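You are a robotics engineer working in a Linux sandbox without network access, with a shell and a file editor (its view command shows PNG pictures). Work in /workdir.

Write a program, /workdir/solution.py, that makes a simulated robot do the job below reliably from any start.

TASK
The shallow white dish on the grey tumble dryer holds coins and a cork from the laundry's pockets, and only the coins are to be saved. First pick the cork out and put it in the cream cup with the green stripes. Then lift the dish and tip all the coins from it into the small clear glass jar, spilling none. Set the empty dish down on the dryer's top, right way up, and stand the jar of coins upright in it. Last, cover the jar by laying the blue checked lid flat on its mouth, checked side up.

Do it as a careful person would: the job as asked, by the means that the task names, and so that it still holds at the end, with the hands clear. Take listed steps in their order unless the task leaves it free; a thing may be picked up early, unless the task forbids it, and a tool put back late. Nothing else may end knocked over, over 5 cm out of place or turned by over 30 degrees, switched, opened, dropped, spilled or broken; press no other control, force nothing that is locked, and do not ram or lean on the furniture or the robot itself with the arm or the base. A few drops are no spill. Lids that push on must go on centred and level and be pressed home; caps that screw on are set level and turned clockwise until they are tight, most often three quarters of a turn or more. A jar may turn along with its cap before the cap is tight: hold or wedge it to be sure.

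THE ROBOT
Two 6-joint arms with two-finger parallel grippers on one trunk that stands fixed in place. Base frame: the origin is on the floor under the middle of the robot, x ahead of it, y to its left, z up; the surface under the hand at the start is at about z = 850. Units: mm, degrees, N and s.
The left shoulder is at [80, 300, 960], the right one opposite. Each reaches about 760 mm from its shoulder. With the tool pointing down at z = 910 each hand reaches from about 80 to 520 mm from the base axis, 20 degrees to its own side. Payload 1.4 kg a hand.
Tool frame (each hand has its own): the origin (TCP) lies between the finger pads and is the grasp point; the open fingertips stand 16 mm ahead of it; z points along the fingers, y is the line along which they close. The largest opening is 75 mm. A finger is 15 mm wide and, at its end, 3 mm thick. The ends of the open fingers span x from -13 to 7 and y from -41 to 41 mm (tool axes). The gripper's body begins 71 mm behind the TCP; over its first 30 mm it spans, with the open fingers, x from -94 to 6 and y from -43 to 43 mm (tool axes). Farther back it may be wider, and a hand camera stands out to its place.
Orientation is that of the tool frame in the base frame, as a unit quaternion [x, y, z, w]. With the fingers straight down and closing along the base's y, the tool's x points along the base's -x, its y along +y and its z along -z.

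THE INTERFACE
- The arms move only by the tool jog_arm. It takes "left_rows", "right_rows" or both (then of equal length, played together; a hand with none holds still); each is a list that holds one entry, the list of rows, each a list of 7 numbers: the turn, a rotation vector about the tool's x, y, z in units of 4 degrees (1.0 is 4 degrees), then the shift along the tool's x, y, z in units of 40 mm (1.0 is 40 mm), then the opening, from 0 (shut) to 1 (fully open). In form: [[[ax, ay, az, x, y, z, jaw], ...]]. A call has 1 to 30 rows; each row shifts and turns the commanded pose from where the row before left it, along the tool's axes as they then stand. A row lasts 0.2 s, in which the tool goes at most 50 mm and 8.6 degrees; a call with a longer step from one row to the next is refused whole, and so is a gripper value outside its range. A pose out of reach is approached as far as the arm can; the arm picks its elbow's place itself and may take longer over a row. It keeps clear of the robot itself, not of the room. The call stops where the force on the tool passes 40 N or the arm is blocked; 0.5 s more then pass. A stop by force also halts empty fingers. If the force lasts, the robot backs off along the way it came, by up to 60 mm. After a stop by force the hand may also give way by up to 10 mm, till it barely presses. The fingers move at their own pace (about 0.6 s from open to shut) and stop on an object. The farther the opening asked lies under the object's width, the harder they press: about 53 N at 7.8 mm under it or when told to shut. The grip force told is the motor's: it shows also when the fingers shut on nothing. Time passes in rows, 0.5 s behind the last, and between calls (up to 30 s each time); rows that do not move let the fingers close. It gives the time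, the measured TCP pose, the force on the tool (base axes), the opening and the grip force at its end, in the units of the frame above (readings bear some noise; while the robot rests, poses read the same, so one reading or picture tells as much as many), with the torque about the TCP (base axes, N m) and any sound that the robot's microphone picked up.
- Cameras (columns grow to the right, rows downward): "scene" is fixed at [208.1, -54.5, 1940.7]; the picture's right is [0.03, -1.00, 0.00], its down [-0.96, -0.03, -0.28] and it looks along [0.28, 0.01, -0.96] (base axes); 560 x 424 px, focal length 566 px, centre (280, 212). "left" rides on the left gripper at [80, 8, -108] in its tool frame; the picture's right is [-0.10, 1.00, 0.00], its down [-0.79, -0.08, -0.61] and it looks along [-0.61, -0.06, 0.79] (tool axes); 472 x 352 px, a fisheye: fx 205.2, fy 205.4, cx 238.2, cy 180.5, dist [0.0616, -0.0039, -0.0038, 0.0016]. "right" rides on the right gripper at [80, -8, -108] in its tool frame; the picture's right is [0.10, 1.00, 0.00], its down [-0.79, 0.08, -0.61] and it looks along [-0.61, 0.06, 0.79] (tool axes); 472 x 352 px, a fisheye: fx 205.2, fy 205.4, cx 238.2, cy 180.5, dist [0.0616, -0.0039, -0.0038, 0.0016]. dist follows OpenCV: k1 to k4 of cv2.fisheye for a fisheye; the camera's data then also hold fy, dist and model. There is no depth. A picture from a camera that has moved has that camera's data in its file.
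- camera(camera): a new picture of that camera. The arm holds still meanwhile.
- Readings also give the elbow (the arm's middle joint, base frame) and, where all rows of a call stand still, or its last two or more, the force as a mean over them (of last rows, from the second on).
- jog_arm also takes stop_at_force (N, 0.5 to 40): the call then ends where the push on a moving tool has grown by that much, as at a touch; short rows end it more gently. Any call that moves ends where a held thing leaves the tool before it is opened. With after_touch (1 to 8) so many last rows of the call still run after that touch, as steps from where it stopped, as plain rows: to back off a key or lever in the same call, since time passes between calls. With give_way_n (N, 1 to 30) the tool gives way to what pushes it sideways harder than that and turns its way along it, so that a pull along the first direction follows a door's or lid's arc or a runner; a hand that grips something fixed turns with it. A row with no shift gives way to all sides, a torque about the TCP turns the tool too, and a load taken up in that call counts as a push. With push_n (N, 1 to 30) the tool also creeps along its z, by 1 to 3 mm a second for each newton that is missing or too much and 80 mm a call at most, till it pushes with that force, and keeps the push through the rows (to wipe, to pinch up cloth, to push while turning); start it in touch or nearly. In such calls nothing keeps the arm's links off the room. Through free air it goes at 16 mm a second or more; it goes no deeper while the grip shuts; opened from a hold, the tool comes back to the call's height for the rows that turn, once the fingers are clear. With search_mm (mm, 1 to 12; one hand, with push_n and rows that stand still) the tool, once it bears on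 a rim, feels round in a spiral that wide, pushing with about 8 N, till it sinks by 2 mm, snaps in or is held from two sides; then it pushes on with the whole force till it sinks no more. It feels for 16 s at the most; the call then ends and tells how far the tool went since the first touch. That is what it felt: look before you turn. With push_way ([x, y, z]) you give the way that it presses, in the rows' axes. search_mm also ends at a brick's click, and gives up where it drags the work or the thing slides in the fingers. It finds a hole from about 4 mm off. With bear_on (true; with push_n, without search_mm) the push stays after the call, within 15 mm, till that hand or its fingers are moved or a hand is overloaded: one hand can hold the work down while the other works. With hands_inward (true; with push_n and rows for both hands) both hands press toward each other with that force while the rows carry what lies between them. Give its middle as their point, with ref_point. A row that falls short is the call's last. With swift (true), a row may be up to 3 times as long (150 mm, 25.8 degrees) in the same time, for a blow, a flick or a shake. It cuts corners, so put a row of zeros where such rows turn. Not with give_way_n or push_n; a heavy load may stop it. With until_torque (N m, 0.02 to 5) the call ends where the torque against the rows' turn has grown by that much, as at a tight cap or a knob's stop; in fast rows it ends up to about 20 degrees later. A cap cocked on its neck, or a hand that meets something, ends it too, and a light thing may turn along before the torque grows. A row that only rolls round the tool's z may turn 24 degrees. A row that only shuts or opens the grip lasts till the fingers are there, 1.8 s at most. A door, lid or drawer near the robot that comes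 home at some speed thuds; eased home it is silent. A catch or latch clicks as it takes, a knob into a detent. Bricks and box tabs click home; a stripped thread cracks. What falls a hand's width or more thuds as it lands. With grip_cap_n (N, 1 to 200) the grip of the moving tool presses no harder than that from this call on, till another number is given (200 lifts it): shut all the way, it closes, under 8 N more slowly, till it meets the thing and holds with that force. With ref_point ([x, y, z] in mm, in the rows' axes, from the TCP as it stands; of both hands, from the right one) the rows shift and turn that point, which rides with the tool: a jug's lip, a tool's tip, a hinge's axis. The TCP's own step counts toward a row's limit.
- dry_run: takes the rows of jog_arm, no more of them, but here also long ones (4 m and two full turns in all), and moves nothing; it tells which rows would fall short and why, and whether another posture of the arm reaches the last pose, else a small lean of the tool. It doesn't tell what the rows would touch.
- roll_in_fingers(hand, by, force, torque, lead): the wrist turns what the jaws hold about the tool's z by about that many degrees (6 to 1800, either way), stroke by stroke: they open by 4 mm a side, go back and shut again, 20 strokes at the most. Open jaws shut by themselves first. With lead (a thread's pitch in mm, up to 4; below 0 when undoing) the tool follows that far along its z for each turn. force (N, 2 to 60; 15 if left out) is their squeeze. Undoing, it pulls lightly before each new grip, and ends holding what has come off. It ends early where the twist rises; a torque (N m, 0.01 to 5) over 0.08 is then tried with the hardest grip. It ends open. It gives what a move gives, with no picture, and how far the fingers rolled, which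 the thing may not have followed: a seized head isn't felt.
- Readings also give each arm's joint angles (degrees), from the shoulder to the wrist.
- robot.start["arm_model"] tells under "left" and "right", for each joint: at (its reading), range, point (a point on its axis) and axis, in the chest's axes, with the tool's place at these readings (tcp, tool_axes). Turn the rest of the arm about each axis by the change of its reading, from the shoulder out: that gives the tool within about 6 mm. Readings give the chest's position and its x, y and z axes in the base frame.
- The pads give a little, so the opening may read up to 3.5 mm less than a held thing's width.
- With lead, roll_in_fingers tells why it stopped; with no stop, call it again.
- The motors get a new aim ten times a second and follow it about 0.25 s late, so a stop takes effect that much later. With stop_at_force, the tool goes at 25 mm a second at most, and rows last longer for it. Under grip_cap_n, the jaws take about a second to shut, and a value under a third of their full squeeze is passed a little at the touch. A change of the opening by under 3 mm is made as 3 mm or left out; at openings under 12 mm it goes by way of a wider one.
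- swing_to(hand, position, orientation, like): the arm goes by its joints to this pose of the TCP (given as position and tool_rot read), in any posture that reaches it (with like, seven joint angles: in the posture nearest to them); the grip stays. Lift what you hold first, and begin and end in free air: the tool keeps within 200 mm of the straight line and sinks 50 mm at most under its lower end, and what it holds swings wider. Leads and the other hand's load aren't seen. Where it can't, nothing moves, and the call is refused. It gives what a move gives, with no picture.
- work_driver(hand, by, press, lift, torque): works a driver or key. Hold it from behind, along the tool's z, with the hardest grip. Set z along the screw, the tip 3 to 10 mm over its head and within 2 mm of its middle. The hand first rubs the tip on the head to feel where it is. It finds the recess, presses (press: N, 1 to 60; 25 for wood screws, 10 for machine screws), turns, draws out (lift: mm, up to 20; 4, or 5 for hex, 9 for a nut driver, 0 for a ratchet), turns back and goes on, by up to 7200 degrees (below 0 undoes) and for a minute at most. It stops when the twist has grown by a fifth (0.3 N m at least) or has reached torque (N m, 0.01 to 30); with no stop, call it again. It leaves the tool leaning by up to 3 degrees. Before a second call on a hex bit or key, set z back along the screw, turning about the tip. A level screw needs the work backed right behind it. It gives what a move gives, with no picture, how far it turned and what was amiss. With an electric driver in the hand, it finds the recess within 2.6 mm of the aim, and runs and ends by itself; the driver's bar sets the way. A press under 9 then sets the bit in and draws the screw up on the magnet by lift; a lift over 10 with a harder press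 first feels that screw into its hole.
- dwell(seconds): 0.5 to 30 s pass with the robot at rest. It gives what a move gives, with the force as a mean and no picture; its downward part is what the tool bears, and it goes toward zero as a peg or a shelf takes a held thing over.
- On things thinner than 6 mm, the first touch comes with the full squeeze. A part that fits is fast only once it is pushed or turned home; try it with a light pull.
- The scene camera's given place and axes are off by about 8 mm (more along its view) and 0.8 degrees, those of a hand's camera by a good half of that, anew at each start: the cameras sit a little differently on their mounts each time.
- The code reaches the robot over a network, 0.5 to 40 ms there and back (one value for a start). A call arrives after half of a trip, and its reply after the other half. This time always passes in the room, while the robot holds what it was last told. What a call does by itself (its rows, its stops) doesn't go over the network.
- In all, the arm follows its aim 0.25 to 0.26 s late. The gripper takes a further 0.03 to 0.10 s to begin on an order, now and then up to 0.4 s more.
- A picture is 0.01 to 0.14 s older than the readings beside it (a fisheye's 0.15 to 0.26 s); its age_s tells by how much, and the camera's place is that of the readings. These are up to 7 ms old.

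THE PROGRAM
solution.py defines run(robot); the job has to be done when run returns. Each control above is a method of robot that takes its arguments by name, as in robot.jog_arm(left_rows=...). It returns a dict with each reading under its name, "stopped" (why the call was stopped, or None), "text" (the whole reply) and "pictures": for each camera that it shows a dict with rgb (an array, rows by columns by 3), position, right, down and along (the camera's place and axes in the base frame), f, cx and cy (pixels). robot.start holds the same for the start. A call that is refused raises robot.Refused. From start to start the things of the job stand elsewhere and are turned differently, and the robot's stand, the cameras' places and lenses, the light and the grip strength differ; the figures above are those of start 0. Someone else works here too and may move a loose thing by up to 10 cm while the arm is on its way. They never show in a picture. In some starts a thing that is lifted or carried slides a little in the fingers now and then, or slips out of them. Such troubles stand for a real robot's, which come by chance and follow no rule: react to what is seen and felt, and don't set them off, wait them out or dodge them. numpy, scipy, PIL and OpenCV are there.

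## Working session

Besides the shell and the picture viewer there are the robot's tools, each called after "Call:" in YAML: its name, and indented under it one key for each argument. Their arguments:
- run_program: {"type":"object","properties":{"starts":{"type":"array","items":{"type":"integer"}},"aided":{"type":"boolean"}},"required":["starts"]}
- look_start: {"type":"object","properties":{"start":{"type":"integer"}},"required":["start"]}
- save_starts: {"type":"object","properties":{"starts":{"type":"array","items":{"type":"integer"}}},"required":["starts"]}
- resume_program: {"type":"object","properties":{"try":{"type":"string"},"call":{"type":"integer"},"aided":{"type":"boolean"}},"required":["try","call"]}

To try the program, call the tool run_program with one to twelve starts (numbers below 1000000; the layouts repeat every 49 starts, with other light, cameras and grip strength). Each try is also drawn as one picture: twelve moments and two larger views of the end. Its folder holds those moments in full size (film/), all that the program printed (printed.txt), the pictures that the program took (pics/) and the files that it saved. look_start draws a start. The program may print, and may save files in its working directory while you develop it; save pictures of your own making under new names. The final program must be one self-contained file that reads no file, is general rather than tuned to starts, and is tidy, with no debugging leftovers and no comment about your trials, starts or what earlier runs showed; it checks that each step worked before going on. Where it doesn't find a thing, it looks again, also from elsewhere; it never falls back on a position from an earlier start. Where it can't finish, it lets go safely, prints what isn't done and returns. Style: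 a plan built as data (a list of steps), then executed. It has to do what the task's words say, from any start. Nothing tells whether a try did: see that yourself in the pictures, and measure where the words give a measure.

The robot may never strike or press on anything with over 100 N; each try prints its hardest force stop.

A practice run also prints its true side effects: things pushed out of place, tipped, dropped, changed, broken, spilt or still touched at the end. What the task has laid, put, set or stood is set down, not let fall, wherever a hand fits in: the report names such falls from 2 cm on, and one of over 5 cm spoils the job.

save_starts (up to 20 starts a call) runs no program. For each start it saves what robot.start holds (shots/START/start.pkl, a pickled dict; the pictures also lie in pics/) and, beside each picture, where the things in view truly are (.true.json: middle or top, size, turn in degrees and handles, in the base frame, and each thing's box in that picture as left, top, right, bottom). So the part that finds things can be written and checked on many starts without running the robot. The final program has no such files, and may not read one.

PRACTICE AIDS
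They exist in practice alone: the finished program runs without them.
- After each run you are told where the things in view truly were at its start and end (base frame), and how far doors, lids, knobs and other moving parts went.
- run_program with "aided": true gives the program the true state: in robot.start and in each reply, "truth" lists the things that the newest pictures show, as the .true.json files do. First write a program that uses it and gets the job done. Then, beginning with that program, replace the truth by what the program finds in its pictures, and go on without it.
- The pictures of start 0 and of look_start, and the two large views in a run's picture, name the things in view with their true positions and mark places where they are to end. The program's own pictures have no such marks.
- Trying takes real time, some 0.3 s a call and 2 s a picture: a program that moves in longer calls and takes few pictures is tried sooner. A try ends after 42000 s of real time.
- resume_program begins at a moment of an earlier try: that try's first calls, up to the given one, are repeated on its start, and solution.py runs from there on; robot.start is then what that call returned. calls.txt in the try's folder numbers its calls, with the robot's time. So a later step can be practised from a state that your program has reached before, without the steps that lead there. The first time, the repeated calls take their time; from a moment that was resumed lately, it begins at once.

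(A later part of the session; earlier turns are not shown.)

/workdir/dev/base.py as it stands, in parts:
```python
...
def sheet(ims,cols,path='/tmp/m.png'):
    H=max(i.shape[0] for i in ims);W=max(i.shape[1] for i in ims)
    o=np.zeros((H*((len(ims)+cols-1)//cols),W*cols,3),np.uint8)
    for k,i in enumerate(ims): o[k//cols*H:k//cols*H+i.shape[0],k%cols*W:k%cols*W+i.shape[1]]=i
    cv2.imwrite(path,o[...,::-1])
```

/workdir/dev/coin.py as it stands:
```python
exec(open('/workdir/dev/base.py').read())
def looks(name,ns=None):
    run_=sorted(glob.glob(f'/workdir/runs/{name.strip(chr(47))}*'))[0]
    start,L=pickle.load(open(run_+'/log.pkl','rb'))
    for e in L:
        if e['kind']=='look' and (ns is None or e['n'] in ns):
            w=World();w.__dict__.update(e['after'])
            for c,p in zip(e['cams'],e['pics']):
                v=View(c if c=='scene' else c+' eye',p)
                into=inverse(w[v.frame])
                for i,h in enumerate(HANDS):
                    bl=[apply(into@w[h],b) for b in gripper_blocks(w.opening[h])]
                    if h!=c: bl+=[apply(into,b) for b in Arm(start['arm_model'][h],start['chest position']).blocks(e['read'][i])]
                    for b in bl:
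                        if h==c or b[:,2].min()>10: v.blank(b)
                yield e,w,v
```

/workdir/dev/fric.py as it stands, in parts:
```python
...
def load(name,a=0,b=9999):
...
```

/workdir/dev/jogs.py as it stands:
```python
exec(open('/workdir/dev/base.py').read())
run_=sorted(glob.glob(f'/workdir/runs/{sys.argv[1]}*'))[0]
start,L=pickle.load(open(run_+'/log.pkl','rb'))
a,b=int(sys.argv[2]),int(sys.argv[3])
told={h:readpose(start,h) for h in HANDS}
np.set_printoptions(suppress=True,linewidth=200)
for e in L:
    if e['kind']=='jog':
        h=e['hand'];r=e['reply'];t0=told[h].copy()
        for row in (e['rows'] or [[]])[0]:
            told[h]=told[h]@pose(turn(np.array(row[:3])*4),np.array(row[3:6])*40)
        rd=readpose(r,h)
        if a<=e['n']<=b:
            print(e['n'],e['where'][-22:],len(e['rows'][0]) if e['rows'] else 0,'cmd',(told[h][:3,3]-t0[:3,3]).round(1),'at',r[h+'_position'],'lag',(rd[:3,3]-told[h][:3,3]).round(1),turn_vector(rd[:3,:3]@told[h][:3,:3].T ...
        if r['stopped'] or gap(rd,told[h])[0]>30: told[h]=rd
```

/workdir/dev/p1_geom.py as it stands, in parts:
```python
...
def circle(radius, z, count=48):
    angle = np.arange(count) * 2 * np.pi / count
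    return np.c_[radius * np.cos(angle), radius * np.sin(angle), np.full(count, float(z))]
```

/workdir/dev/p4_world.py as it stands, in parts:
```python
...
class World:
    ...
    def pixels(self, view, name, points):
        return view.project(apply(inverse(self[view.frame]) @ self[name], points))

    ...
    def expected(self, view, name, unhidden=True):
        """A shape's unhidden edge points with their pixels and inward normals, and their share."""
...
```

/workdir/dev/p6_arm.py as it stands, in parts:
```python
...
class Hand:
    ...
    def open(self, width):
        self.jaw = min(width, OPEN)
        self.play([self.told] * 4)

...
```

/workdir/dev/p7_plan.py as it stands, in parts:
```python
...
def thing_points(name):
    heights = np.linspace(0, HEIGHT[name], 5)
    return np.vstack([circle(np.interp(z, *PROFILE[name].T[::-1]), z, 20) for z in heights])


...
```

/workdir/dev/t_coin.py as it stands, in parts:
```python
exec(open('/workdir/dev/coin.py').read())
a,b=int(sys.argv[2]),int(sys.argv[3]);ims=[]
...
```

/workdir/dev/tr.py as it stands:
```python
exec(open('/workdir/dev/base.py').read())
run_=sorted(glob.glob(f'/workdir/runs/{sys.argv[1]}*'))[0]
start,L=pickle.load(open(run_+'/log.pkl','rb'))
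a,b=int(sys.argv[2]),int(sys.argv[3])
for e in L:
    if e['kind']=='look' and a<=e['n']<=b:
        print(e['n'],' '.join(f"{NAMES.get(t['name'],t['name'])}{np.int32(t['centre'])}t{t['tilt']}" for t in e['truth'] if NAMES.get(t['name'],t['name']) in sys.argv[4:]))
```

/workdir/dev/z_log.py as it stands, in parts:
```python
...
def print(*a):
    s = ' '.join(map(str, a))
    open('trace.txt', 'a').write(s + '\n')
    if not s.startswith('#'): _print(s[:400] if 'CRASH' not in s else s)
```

```bash
cd /workdir && awk '/^#(4[0-9]|[5-9][0-9]) |!!/' runs/016_start26/trace.txt | cut -c1-210 | head -32; python3 dev/jogs.py 016_start26 52 61; python3 dev/tr.py 016_start26 50 80 dish coin; python3 dev/pour.py 016
```

```text
#40 70.1s tip_coins>survey>take_stock s:dish1.00 s:cup1.00 s:lid1.00 s:jar0.89 dish[-2  4 -1] jar[-2  3  0] lid[-3  4 -1]
#43 78.3s tip_coins>take>pick_up r:dish1.00 r:cup0.78 r:jar1.00 | dp [-4.9  1.7  4.5] dr [ 0.4  0.5 -0.7] w 38.3 dish[-2  4 -1] jar[-2  3  0] lid[-3  4 -1]
#44 78.3s tip_coins>take>pick_up>take_stock s:dish1.00 s:cup1.00 s:lid1.00 s:jar0.89 dish[-2  4 -1] jar[-2  3  0] lid[-3  4 -1]
#46 81.2s tip_coins>take>pick_up>home_in r:dish0.95 r:cup0.82 | dp [-5.4  0.3  4.9] dr [ 0.4  0.4 -0.8] w 38.3 dish[-2  4 -1] jar[-3  3  0] lid[-3  4 -1]
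#51 86.9s tip_coins>take>pick_up>home_in r:dish0.83 r:cup0.88 | dp [-6.5 -0.2  5.4] dr [ 0.1  0.3 -0.9] w 24.5 dish[-2  4 -1] jar[-3  3  0] lid[-3  4 -1]
#53 88.1s tip_coins>take>pick_up>home_in r:dish0.80 r:cup0.86 | dp [-6.7 -0.5  5.9] dr [-0.   0.4 -1. ] w 24.5 dish[-2  4 -1] jar[-3  3  0] lid[-3  4 -1]
#56 93.0s tip_coins>take>pick_up r:dish0.78 r:cup0.86 r:lid0.94 | dp [-7.2  1.   4.9] dr [-0.1  0.5 -0.2] w 11.5 dish[-7  1  1]t3/5 jar[-2  3  0] lid[-4  4 -1]
#58 93.0s tip_coins r:dish0.73 s:dish0.98 r:cup0.86 s:cup1.00 r:lid1.00 s:lid1.00 s:jar0.88 | dp [-4.7  1.4  4.1] dr [-0.   0.2 -0.3] w 11.5 dish[-3  4 -1]t3/5 jar[-2  3  0] lid[-3  3 -1]
  !! #59 tip_coins>travel stopped in row 7 (right hand): the held thing left the tool; the commanded pose is now the measured one ['stopped in row 7 (right hand): the held thing left the tool; the commanded pos
  !! setback #59 tip_coins>travel: ('the dish slipped out of the fingers',)
#63 102.3s tip_coins>survey>take_stock s:cup1.00 s:lid1.00 s:jar0.89 jar[-2  3  0] lid[-4  3 -1]
#66 106.1s tip_coins>take>pick_up r:dish1.00 r:cup0.71 | dp [-5.5  1.4  4.2] dr [ 0.3 -0.  -1. ] w 38.0 dish[-2  3 -1] jar[-2  3  0] lid[-4  3 -1]
#67 106.1s tip_coins>take>pick_up>take_stock s:dish1.00 s:cup1.00 s:lid1.00 s:jar0.88 dish[-2  3 -1] jar[-2  3  0] lid[-4  3 -1]
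#69 108.8s tip_coins>take>pick_up>home_in r:dish0.97 r:cup0.77 | dp [-5.7  2.6  4.8] dr [ 0.4 -0.1 -1. ] w 38.0 dish[-2  3  0] jar[-2  3  0] lid[-4  3 -1]
#73 113.1s tip_coins>take>pick_up>home_in r:dish0.98 r:cup0.83 | dp [-5.7  3.1  4.5] dr [ 0.5 -0.2 -1. ] w 25.0 dish[-1  3  0] jar[-2  3  0] lid[-4  3 -1]
#76 117.6s tip_coins>take>pick_up r:dish0.94 r:cup0.78 | dp [-6.1  3.2  3.4] dr [ 0.2 -0.3 -1.1] w 11.5 dish[-2  3  1]t4/4 jar[-2  3  0] lid[-4  3 -1]
#78 117.6s tip_coins r:dish0.93 s:dish1.00 r:cup0.78 s:cup1.00 s:lid1.00 s:jar0.86 | dp [-6.3  4.1  3.2] dr [ 0.2 -0.2 -1. ] w 11.5 dish[-2  4  0]t4/4 jar[-2  3  0] lid[-4  3 -1]
#81 125.2s tip_coins r:dish0.96 s:dish1.00 r:cup0.68 s:cup1.00 s:lid1.00 r:jar0.73 s:jar0.89 | dp [-6.5  5.1 -4.2] dr [-0.  -0.4 -0.5] w 11.0 dish[-3  2  3]t2/1 jar[-2  3  0] lid[-4  3  0]
#82 125.2s tip_coins>take_stock s:dish1.00 s:cup1.00 s:lid1.00 s:jar0.88 dish[-3  2  2]t1/1 jar[-3  3  0] lid[-4  3  0]
  !! #83 tip_coins None ["right hand out of reach, approached as far as the arm can: row 5 (row 5: the arm can't take that pose from this posture; short by 4.0 mm and 1.0 degrees)"]
  !! setback #83 tip_coins: ('the right arm fell short',)
#87 137.4s tip_coins>survey>take_stock s:dish1.00 s:cup1.00 s:lid1.00 s:jar0.96 dish[-1  3 -3]t2/1 jar[-2  3  0] lid[-4  3  0]
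#90 137.4s tip_coins r:dish0.96 s:dish1.00 r:cup0.69 s:cup1.00 s:lid1.00 r:jar0.88 s:jar0.98 | dp [-4.2  4.3 -4.2] dr [ 0.4 -0.6 -0.2] w 11.0 dish[-2  3 -1]t1/1 jar[-3  3 -1] lid[-4  3  0]
#93 141.1s tip_coins r:dish0.96 s:dish1.00 r:cup0.68 s:cup1.00 s:lid1.00 r:jar0.83 s:jar0.89 | dp [-4.7  4.8 -4.6] dr [ 0.3 -0.5 -0.3] w 11.0 dish[-3  3  0]t0/0 jar[-3  3 -1] lid[-4  3  0]
#94 141.1s tip_coins>take_stock s:dish1.00 s:cup1.00 s:lid1.00 s:jar0.89 dish[-3  3  0]t0/0 jar[-3  3 -1] lid[-4  3  0]
#97 149.3s tip_coins>look_at_coins r:dish0.94 s:dish1.00 r:cup0.68 s:cup1.00 r:lid1.00 s:lid1.00 r:jar0.82 | dp [-5.4  7.5 -3.3] dr [ 0.  -0.8 -1. ] w 11.0 dish[-2  3 -2]t37/37 jar[-3  3 -1] lid[-5  3  0]
52 up>home_in>settle>move 1 cmd [ 2.8  1.2 -0.3] at [640.0, -194.3, 867.9] lag [-2.  -2.5  3.2] [0.1 0.1 0.2] F [-4. -1.  1.] w 24.5
54 oins>take>pick_up>shut 7 cmd [0. 0. 0.] at [640.2, -194.2, 868.1] lag [-1.8 -2.4  3.4] [-0.1  0.   0.2] F [-3. -1.  2.] w 11.5
55 oins>take>pick_up>move 7 cmd [ 0.2  0.  45.8] at [631.8, -195.1, 882.8] lag [-10.4  -3.3 -27.6] [-0.7  3.8  0.1] F [-0. -0. -5.] w 11.5
59 tip_coins>travel 29 cmd [-172.4  232.8   54. ] at [641.3, -195.5, 967.6] lag [ 171.6 -236.4    3.2] [-1.1  2.6 36.2] F [-5. -0. -1.] w 0.0
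60 recover 5 cmd [0. 0. 0.] at [641.2, -194.8, 967.7] lag [-0.1  0.7  0.1] [-0.  -0.   0.1] F [-1.  0. -0.] w 0.0
61 recover>open 4 cmd [0. 0. 0.] at [641.2, -194.8, 967.8] lag [-0.1  0.7  0.2] [-0.  -0.   0.1] F [-1.  0. -1.] w 12.1
51 dish[ 677 -169  862]t0 coin[ 671 -184  863]t6 coin[ 693 -186  861]t10 coin[ 671 -184  860]t6
53 dish[ 677 -169  862]t0 coin[ 671 -184  863]t6 coin[ 693 -186  861]t10 coin[ 671 -184  860]t6
56 dish[ 671 -168  874]t5 coin[ 666 -182  875]t3 coin[ 688 -184  870]t5 coin[ 666 -182  873]t3
58 dish[ 671 -168  874]t5 coin[ 666 -181  875]t3 coin[ 688 -184  870]t5 coin[ 666 -182  873]t3
63 dish[ 663 -176  862]t0 coin[ 725 -160  851]t0 coin[ 679 -169  859]t0 coin[ 667 -164  861]t9
66 dish[ 663 -176  862]t0 coin[ 725 -160  851]t0 coin[ 679 -169  859]t0 coin[ 667 -164  861]t9
67 dish[ 663 -176  862]t0 coin[ 725 -160  851]t0 coin[ 679 -169  859]t0 coin[ 667 -164  861]t9
69 dish[ 663 -176  862]t0 coin[ 725 -160  851]t0 coin[ 679 -169  859]t0 coin[ 667 -164  861]t9
73 dish[ 663 -176  862]t0 coin[ 725 -160  851]t0 coin[ 679 -169  859]t0 coin[ 667 -164  861]t9
76 dish[ 657 -178  876]t4 coin[ 725 -160  851]t0 coin[ 673 -171  872]t4 coin[ 661 -166  875]t7
78 dish[ 657 -178  876]t4 coin[ 725 -160  851]t0 coin[ 673 -171  872]t4 coin[ 661 -166  875]t7
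016_start0 37:[-16, -7, -2] 52:[-1, 0] 66:[-5, -4] 88:[-2, 0] 93:[0] 104:[] | lip along -13.0 -8.0 across -6.0 -0.0 up 4.0 11.0 end 122.0
016_start2 39:[-20, -19, -2] 52:[-12, 5] 82:[6] 94:[1] 130:[] | lip along -14.0 -9.0 across -1.0 3.0 up 3.0 14.0 end 130.0
016_start26 37:[8] 74:[-2, 10] 92:[] | lip along -12.0 -8.0 across -6.0 -2.0 up 8.0 13.0 end 122.0
016_start3 36:[-19, -18, -3] 52:[-12, 3] 67:[3] 99:[] | lip along -14.0 -7.0 across -1.0 3.0 up 6.0 13.0 end 122.0
016_start5 39:[-20, -19, -4] 52:[-14, 2] 73:[4, 4] 95:[8] 104:[2] 111:[7] 132:[] | lip along -17.0 -5.0 across -2.0 13.0 up 5.0 14.0 end 132.0
016_start7 37:[-14, -12, 3] 52:[-13, 4] 75:[8, 11] 93:[5] 98:[] | lip along -13.0 -9.0 across -1.0 5.0 up 4.0 11.0 end 122.0
```

```bash
cd /workdir && python3 dev/pics.py 016_start26 all 2 4 dish,160,140 52 53 55 56 58 63 64 65 66 67; python3 - <<'E'
import pickle
s,L=pickle.load(open('/workdir/runs/016_start26/log.pkl','rb'))
for e in L:
    if e['n'] in (55,59,60) and e['kind']=='jog':
        r=e['reply'];print(e['n'],r['time_s'],r['right_position'],r['right_grip_width'],r['right_grip_force'],len(e['rows'][0]),[(t['name'][:7],t['centre'],t['tilt']) for t in r.get('truth',[]) if t['name'] in('coin','trinket dish')])
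E
```

```text
55 93.0 [631.8, -195.1, 882.8] 11.5 60.1 7 [('trinket', [671.0, -168.0, 874.0], 5), ('coin', [666.0, -182.0, 875.0], 3), ('coin', [688.0, -184.0, 870.0], 5), ('coin', [666.0, -182.0, 873.0], 3)]
59 96.8 [641.3, -195.5, 967.6] 0.0 40.8 29 [('trinket', [663.0, -176.0, 862.0], 0), ('coin', [725.0, -160.0, 851.0], 0), ('coin', [679.0, -169.0, 859.0], 0), ('coin', [667.0, -164.0, 861.0], 9)]
60 98.4 [641.2, -194.8, 967.7] 0.0 40.9 5 [('trinket', [663.0, -176.0, 862.0], 0), ('coin', [725.0, -160.0, 851.0], 0), ('coin', [679.0, -169.0, 859.0], 0), ('coin', [667.0, -164.0, 861.0], 9)]
```

View /tmp/m.png

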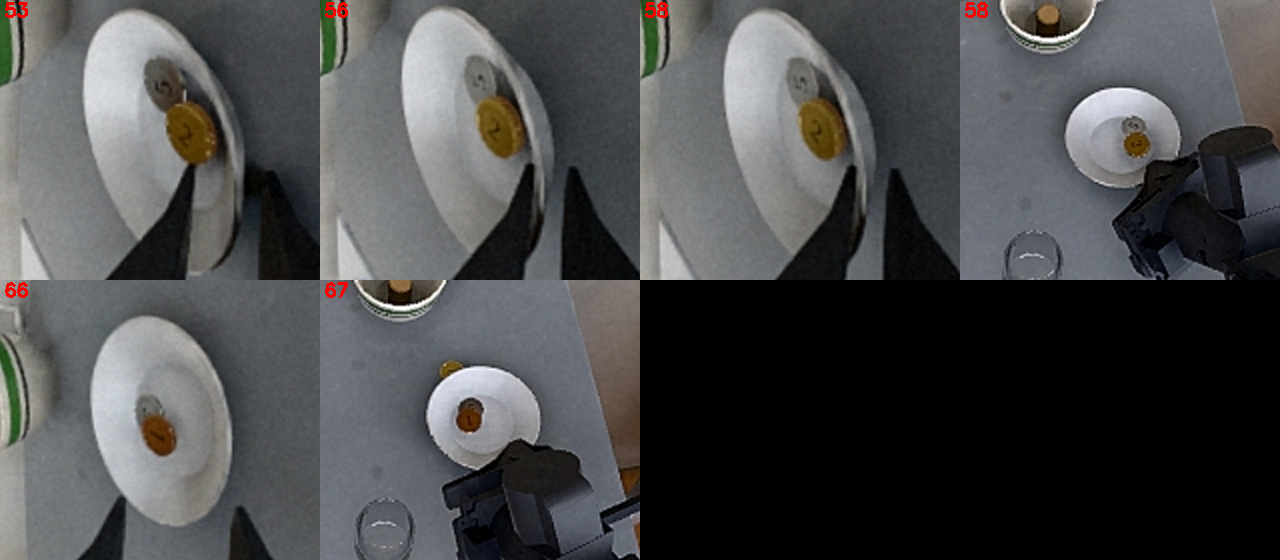

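```bash
cd /workdir && python3 dev/jogs.py 016_start26 79 86 j; grep -E "look_at_coins" runs/016_start5/trace.txt | sed -E 's/tip_coins>look_at_coins//; s/\| dp.*dish\[/dish[/; s/ lid\[.*//' | tail -12; grep -B2 -A4 "setback #\(155\|162\|200\)" runs/016_start5/trace.txt | sed -E 's/\| dp.* w / w /' | cut -c1-190; cat > dev/multi.py <<'E'
exec(open('/workdir/dev/coin.py').read())
# usage: multi.py size cols RUN:n:thing[:s] ...
size,cols=int(sys.argv[1]),int(sys.argv[2]);ims=[]
for a in sys.argv[3:]:
    r,n,name,*sc=a.split(':')
    for e,w,v in looks(r,[int(n)]):
        if (v.frame=='scene')!=bool(sc): continue
        p=e['pics'][[c=='scene' for c in e['cams']].index(bool(sc))]
        if name in w:
            P=w.pixels(v,name,thing_points(name));u=(P.min(0)+P.max(0))/2;h=min(200,max(25,np.ptp(P,axis=0).max()*.8))
        else: u=np.array(v.centre);h=230
        k=size/2/h;M=np.array([[k,0,size/2-k*u[0]],[0,k,size/2-k*u[1]]])
        im=cv2.warpAffine(np.asarray(p['rgb']),M,(size,size),flags=cv2.INTER_CUBIC)
        if name in w:
            for q in w.expected(v,name)[1]: cv2.circle(im,np.int32(np.clip(M@(*q,1),-99,999)),1,(255,0,255),-1)
            print(a,'share',round(w.expected(v,name)[3],2),[(x[1],round(x[2],2)) for x in e['seen']])
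        cv2.putText(im,a[4:].replace('start',''),(2,14),0,.5,(255,0,0),1);ims.append(im)
sheet(ims,cols)
E
python3 dev/multi.py 300 4 016_start2:38:cup 016_start5:28:cup 016_start5:34:cup 016_start7:34:cup 016_start5:155:jar 016_start5:162:jar 016_start5:200:lid 016_start5:115:jar
```

```text
79 tip_coins>travel 27 cmd [-142.3  240.9   49.7] at [473.3, 50.6, 944.3] lag [ -4.    0.3 -15.6] [-0.1  2.3  0.7] F [ 3.  5. -3.] w 11.0 [ 54.  68.  20.  74. 135. -24.]
83 tip_coins 30 cmd [ 22.7 -53.4  59.9] at [475.6, 40.6, 971.3] lag [-24.4  43.8 -48.5] [-32.9  -9.7  -0.6] F [ 3.  3. -2.] w 11.0 [ 53.  66.  17.  77. 134. -22.]
84 tip_coins 30 cmd [ 13.2 -23.6 -19.9] at [490.9, 15.2, 961.6] lag [ 2.1 -1.8 10.2] [ 2.4  0.2 -0.1] F [-4. -7. -3.] w 11.0 [ 50.  57.  39.  64. 134. -27.]
85 recover 5 cmd [0. 0. 0.] at [490.9, 15.3, 961.6] lag [ 2.1 -1.7 10.2] [ 2.4  0.2 -0.1] F [-4. -6. -3.] w 11.0 [ 50.  57.  39.  64. 135. -27.]
86 recover>move 2 cmd [ 0.  0. 10.] at [490.4, 15.3, 971.2] lag [ 1.6 -1.8  9.8] [2.3 0.3 0. ] F [-4. -7. -3.] w 11.0 [ 50.  57.  35.  66. 134. -27.]
#96 122.0s  r:dish0.67 s:cup0.94 r:lid0.56 s:lid0.98 r:jar0.54 dish[-8 -2  0]t73/74 jar[-7 -3 -1]
#100 126.8s  r:dish0.74 s:cup0.83 r:lid0.85 s:lid0.96 r:jar0.60 dish[-10  -2  -2]t81/83 jar[-8 -3 -1]
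#103 130.4s  s:cup0.89 r:lid0.94 s:lid0.94 r:jar0.47 r:dish0.83 dish[-9 -4  2]t88/90 jar[-7 -4 -1]
#106 133.6s  r:cup0.42 s:cup1.00 r:lid0.92 s:lid0.94 r:dish0.88 dish[-10  -8  -3]t95/95 jar[-8 -3 -1]
#109 136.5s  r:dish0.86 r:cup0.47 s:cup1.00 r:lid0.89 s:lid0.94 r:jar0.49 s:jar0.82 dish[-10  -6  -2]t99/99 jar[-8 -3 -1]
#113 140.5s  s:cup1.00 r:lid0.91 s:lid0.94 r:jar0.46 s:jar0.92 r:dish0.94 dish[-11  -7  -1]t104/104 jar[-8 -3 -1]
#116 144.6s  r:dish0.98 r:cup0.33 s:cup0.98 r:lid0.86 s:lid0.94 r:jar0.48 s:jar0.89 dish[-12  -9  -2]t111/111 jar[-8 -2 -1]
#121 149.6s  r:dish1.00 r:cup0.40 s:cup0.97 r:lid1.00 s:lid0.96 r:jar0.72 s:jar0.90 dish[-11 -10  -1]t116/116 jar[-8 -2 -1]
#124 152.9s  r:dish1.00 r:cup0.46 s:cup0.98 r:lid0.89 s:lid0.94 r:jar0.59 s:jar0.96 dish[-12  -9  -2]t122/122 jar[-8 -2 -1]
#127 156.2s  r:dish1.00 r:cup0.42 s:cup0.98 r:lid0.88 s:lid0.92 r:jar0.61 s:jar0.90 dish[-12  -7  -2]t126/126 jar[-7 -1 -1]
#130 159.8s  s:cup1.00 r:lid0.93 s:lid0.92 r:jar0.62 s:jar0.90 r:dish1.00 r:cup0.53 dish[-12  -5  -2]t130/130 jar[-7 -1 -1]
#133 163.3s  r:dish0.98 r:cup0.56 s:cup1.00 r:lid0.85 s:lid0.95 r:jar0.61 s:jar0.95 dish[-11  -3  -3]t132/133 jar[-8 -1 -1]
#152 193.0s stack>survey>take_stock s:dish1.00 s:cup1.00 s:lid0.98 s:jar0.78 dish[-9  0 -1] jar[-9  0 -1] lid[-10  -1   0]
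#155 205.7s stack>take>pick_up l:cup0.63 l:lid0.97  w 75.0 dish[-9  0 -1] jar[-9  0 -1] lid[-10  -1   0]
  !! setback #155 stack>take>pick_up: ('the jar is not where it was',)
Setback: the jar is not where it was.
#159 211.6s stack>survey>take_stock s:dish1.00 s:cup1.00 dish[-8  0 -1] jar[-9  0 -1] lid[-10  -1   0]
#160 211.6s stack>survey>take_stock l:cup0.60 l:jar0.70  w 75.0 dish[-8  0 -1] jar[-8  0 -1] lid[-10  -1   0]
#162 214.5s stack>take>pick_up l:cup0.69 l:lid0.99  w 75.0 dish[-8  1 -1] jar[-8  0 -1] lid[-10   0   0]
  !! setback #162 stack>take>pick_up: ('the jar is not where it was',)
Setback: the jar is not where it was.
#166 220.2s stack>survey>take_stock s:dish1.00 s:cup1.00 s:jar0.72 dish[-8  1 -1] jar[-8  1 -1] lid[-10   0   0]
#168 222.0s stack>take>pick_up l:lid0.98 l:jar0.48 l:cup0.59  w 75.0 dish[-8  1 -1] jar[-8  1 -1] lid[-10   0   0]
#169 222.0s stack>take>pick_up>take_stock s:dish1.00 s:cup1.00 s:lid0.90 dish[-8  1 -1] jar[-8  1 -1] lid[-9  0  0]
--
#198 259.0s stack>take>pick_up>take_stock s:dish1.00 s:cup1.00 s:lid1.00 s:jar0.78 dish[-8  1  0] jar[-8  0  0] lid[-9 -1  0]
#200 262.6s stack>take>pick_up>home_in   w 75.0 dish[-8  1  0] jar[-8  0  0] lid[-9 -1  0]
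  !! setback #200 stack>take>pick_up>home_in: ('the lid is not where it was',)
Setback: the lid is not where it was.
#205 269.9s stack>survey>take_stock s:dish1.00 s:cup1.00 s:lid0.99 s:jar0.80 dish[-8  1  0] jar[-8 -1  0] lid[-9 -1  0]
#207 271.7s stack>take>pick_up l:cup0.63 l:lid0.88  w 75.0 dish[-8  1  0] jar[-8  0  0] lid[-9 -1  0]
#208 271.7s stack>take>pick_up>take_stock s:dish1.00 s:cup1.00 s:jar0.80 dish[-8  1  0] jar[-8 -1  0] lid[-9 -1  0]
016_start2:38:cup share 1.0 [('lid', 0.94), ('cork', 1.0), ('jar', 0.86)]
016_start5:28:cup share 1.0 [('cork', 0.97)]
016_start5:34:cup share 1.0 [('lid', 0.73), ('cork', 1.0)]
016_start7:34:cup share 1.0 [('cork', 1.0)]
016_start5:155:jar share 1.0 [('cup', 0.63), ('lid', 0.97)]
016_start5:162:jar share 1.0 [('cup', 0.69), ('lid', 0.99)]
016_start5:200:lid share 1.0 []
```

View /tmp/m.png

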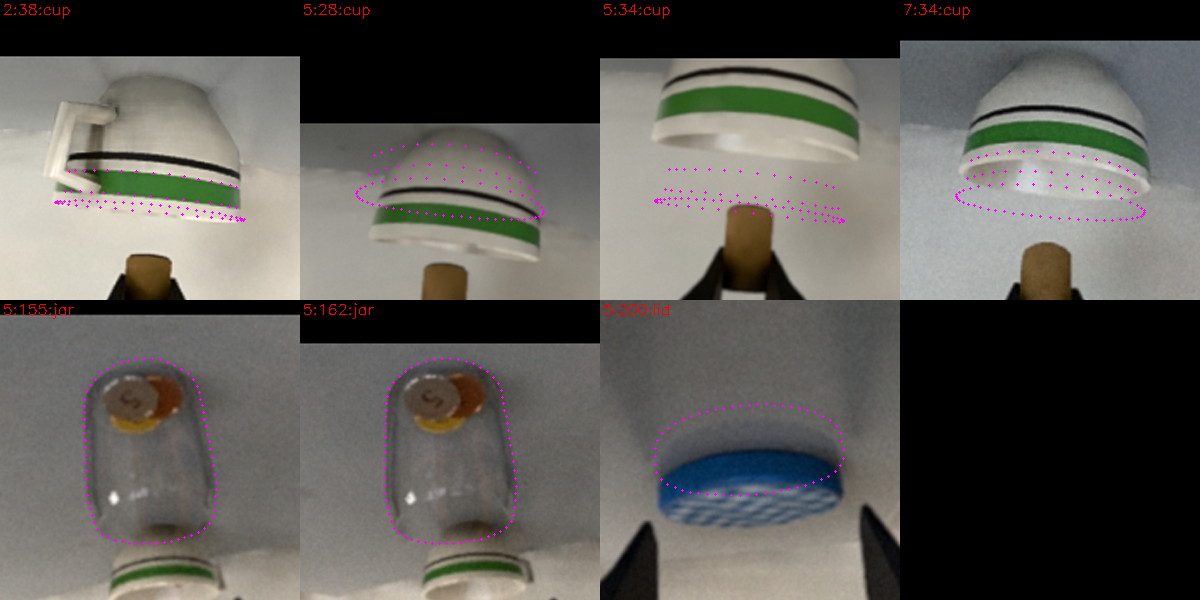

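```bash
cd /workdir && ls dev runs | head -100 && wc -l dev/p*.py && cat dev/p1_geom.py dev/p2_view.py
```

```text
dev:
base.py
cal.py
coin.py
edit.py
fing.py
fric.py
jl.py
jogs.py
kin.py
multi.py
ov.py
p1_geom.py
p2_view.py
p3_shapes.py
p4_world.py
p5_search.py
p6_arm.py
p7_plan.py
p8_job.py
p9_steps.py
pics.py
pour.py
resume.py
shape_ba.py
t_coin.py
t_plan.py
t_pour.py
t_scene.py
tr.py
z_log.py

runs:
003_start4
004_start4
005_start4
005_start6
006_start4
007_start4
008_start4
009_start4
010_start4
011_start4
012_start4
013_start1
013_start2
013_start26
013_start6
014_start4
015_start1
016_start0
016_start2
016_start26
016_start3
016_start5
016_start7
   89 dev/p1_geom.py
   71 dev/p2_view.py
  102 dev/p3_shapes.py
  233 dev/p4_world.py
  150 dev/p5_search.py
  182 dev/p6_arm.py
  259 dev/p7_plan.py
  303 dev/p8_job.py
  212 dev/p9_steps.py
   28 dev/pics.py
   17 dev/pour.py
 1646 total
import itertools
import math
import time
from collections import Counter, namedtuple
from functools import lru_cache, partial

import cv2
import numpy as np
from scipy import ndimage
from scipy.spatial.transform import Rotation

TOP = 850.0
TOP_DEPTH = 550.0
HANDS = ('left', 'right')
OPEN = 75.0
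UP = np.array([0.0, 0.0, 1.0])


# ---------------------------------------------------------------- poses

def turn(vector):
    """Rotation matrix of a rotation vector in degrees."""
    return cv2.Rodrigues(np.radians(np.asarray(vector, float)))[0]


def turn_vector(matrix):
    return Rotation.from_matrix(matrix).as_rotvec(degrees=True)


def pose(axes=np.eye(3), at=(0, 0, 0)):
    result = np.eye(4)
    result[:3, :3], result[:3, 3] = axes, at
    return result


def inverse(frame):
    return pose(frame[:3, :3].T, -frame[:3, :3].T @ frame[:3, 3])


def apply(frame, points):
    return np.asarray(points, float) @ frame[:3, :3].T + frame[:3, 3]


def shifted(frame, by):
    return pose(frame[:3, :3], frame[:3, 3] + by)


def unit(vectors):
    vectors = np.asarray(vectors, float)
    return vectors / (np.linalg.norm(vectors, axis=-1, keepdims=True) + 1e-12)


def level(yaw):
    """The level unit vector with this heading."""
    return np.array([np.cos(np.radians(yaw)), np.sin(np.radians(yaw)), 0.0])


def heading(vector):
    return np.degrees(np.arctan2(vector[1], vector[0]))


def lean(frame):
    """Angle between a frame's z axis and the vertical."""
    return np.degrees(np.arccos(np.clip(frame[2, 2], -1, 1)))


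def aim(yaw, pitch, roll=0.0):
    """Tool axes with the fingers pitched below the level; at no roll the camera hangs beneath."""
    return turn([0, 0, yaw]) @ turn([0, 90 + pitch, 0]) @ turn([0, 0, roll])


def gap(a, b):
    """Distance and angle between two poses."""
    cosine = (np.sum(a[:3, :3] * b[:3, :3]) - 1) / 2
    return np.linalg.norm(a[:3, 3] - b[:3, 3]), np.degrees(np.arccos(np.clip(cosine, -1, 1)))


def between(a, b, mm, degrees):
    """Evenly spaced poses after a up to b, no step longer than told."""
    distance, angle = gap(a, b)
    count = int(max(1, np.ceil(distance / mm), np.ceil(angle / degrees)))
    spin, shift = turn_vector(a[:3, :3].T @ b[:3, :3]), b[:3, 3] - a[:3, 3]
    return [pose(a[:3, :3] @ turn(spin * k / count), a[:3, 3] + shift * k / count)
            for k in range(1, count + 1)]


def circle(radius, z, count=48):
    angle = np.arange(count) * 2 * np.pi / count
    return np.c_[radius * np.cos(angle), radius * np.sin(angle), np.full(count, float(z))]


# ---------------------------------------------------------------- pictures

TINTS = {'light': (0.3, 0.45, 0.25), 'either': (0.3, 0.45, 0.25),
         'dark': (-0.3, -0.45, -0.25), 'glass': (-0.3, -0.45, -0.25),
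         'blue': (-1.2, 0.0, 0.8), 'brown': (0.8, 0.0, -1.0), 'green': (-1.0, 1.0, -0.5)}


class View:
    """One picture, white-balanced, with its lens."""

    def __init__(self, frame, picture):
        self.frame = frame
        self.focal = np.array([picture['f'], picture.get('fy', picture['f'])])
        self.centre = np.array([picture['cx'], picture['cy']]) - 0.5
        self.bend = picture['dist'] if picture.get('model') == 'fisheye' else None
        rgb = np.asarray(picture['rgb'], np.float32)
        rows, columns = np.indices(rgb.shape[:2])
        self.clear = np.zeros(rgb.shape[:2], bool)
        self.clear[3:-3, 3:-3] = True
        if self.bend is not None:
            self.clear &= np.hypot(columns - self.centre[0], rows - self.centre[1]) < 1.13 * self.focal[0]
        grey = self.clear & (rgb.min(2) > 60) & (rgb.min(2) > 0.7 * rgb.max(2)) & (rgb.max(2) < 175)
        self.rgb = rgb / np.median(rgb[grey if grey.sum() > 500 else self.clear], axis=0).clip(20)
        self.tints = {}

    def project(self, points):
        """Pixels of points given in the camera's frame."""
        across, depth = points[..., :2], points[..., 2:]
        if self.bend is None:
            return self.centre + self.focal * across / np.maximum(depth, 1.0)
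        radius = np.linalg.norm(across, axis=-1, keepdims=True) + 1e-9
        angle = np.minimum(np.arctan2(radius, depth), 1.7)
        bent = angle * np.polyval([*self.bend[::-1], 1.0], angle ** 2)
        return self.centre + self.focal * across * bent / radius

    def tint(self, name):
        if name not in self.tints:
            self.tints[name] = cv2.GaussianBlur(self.rgb @ np.float32(TINTS[name]), (0, 0), 0.7)
        return self.tints[name]

    def response(self, tint, pixels, inward):
        """How much more of a tint there is inside these edge points than outside."""
        image, along = self.tint(tint), inward[..., ::-1] * [1.3, -1.3]

        def strip(offset):
            middle = pixels + offset * inward
            return sum(sample(image, middle + k * along) for k in (-1, 0, 1)) / 3

        if tint == 'glass':
            band = strip(1.0)
            return np.minimum(band - strip(-1.0), band - np.minimum(strip(4.0), strip(8.0)) + 0.02)
        step = strip(1.0) - strip(-1.0)
        return np.abs(step) if tint == 'either' else step

    def blank(self, corners):
        """Mark a convex block, given in the camera's frame, as being in the way."""
        cover = np.zeros(self.clear.shape, np.uint8)
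        hull = cv2.convexHull(np.int32(np.clip(self.project(corners), -2000, 2000)))
        cv2.polylines(cv2.fillConvexPoly(cover, hull, 1), [hull], True, 1, 5)
        self.clear &= cover == 0


def sample(image, pixels):
    """Bilinear values of an image at an array of pixels, 0 outside."""
    if not pixels.size:
        return np.zeros(pixels.shape[:-1] + image.shape[2:])
    flat = np.float32(pixels).reshape(len(pixels), -1, 2)
    values = cv2.remap(np.float32(image), flat, None, cv2.INTER_LINEAR)
    return values.reshape(pixels.shape[:-1] + image.shape[2:])
```

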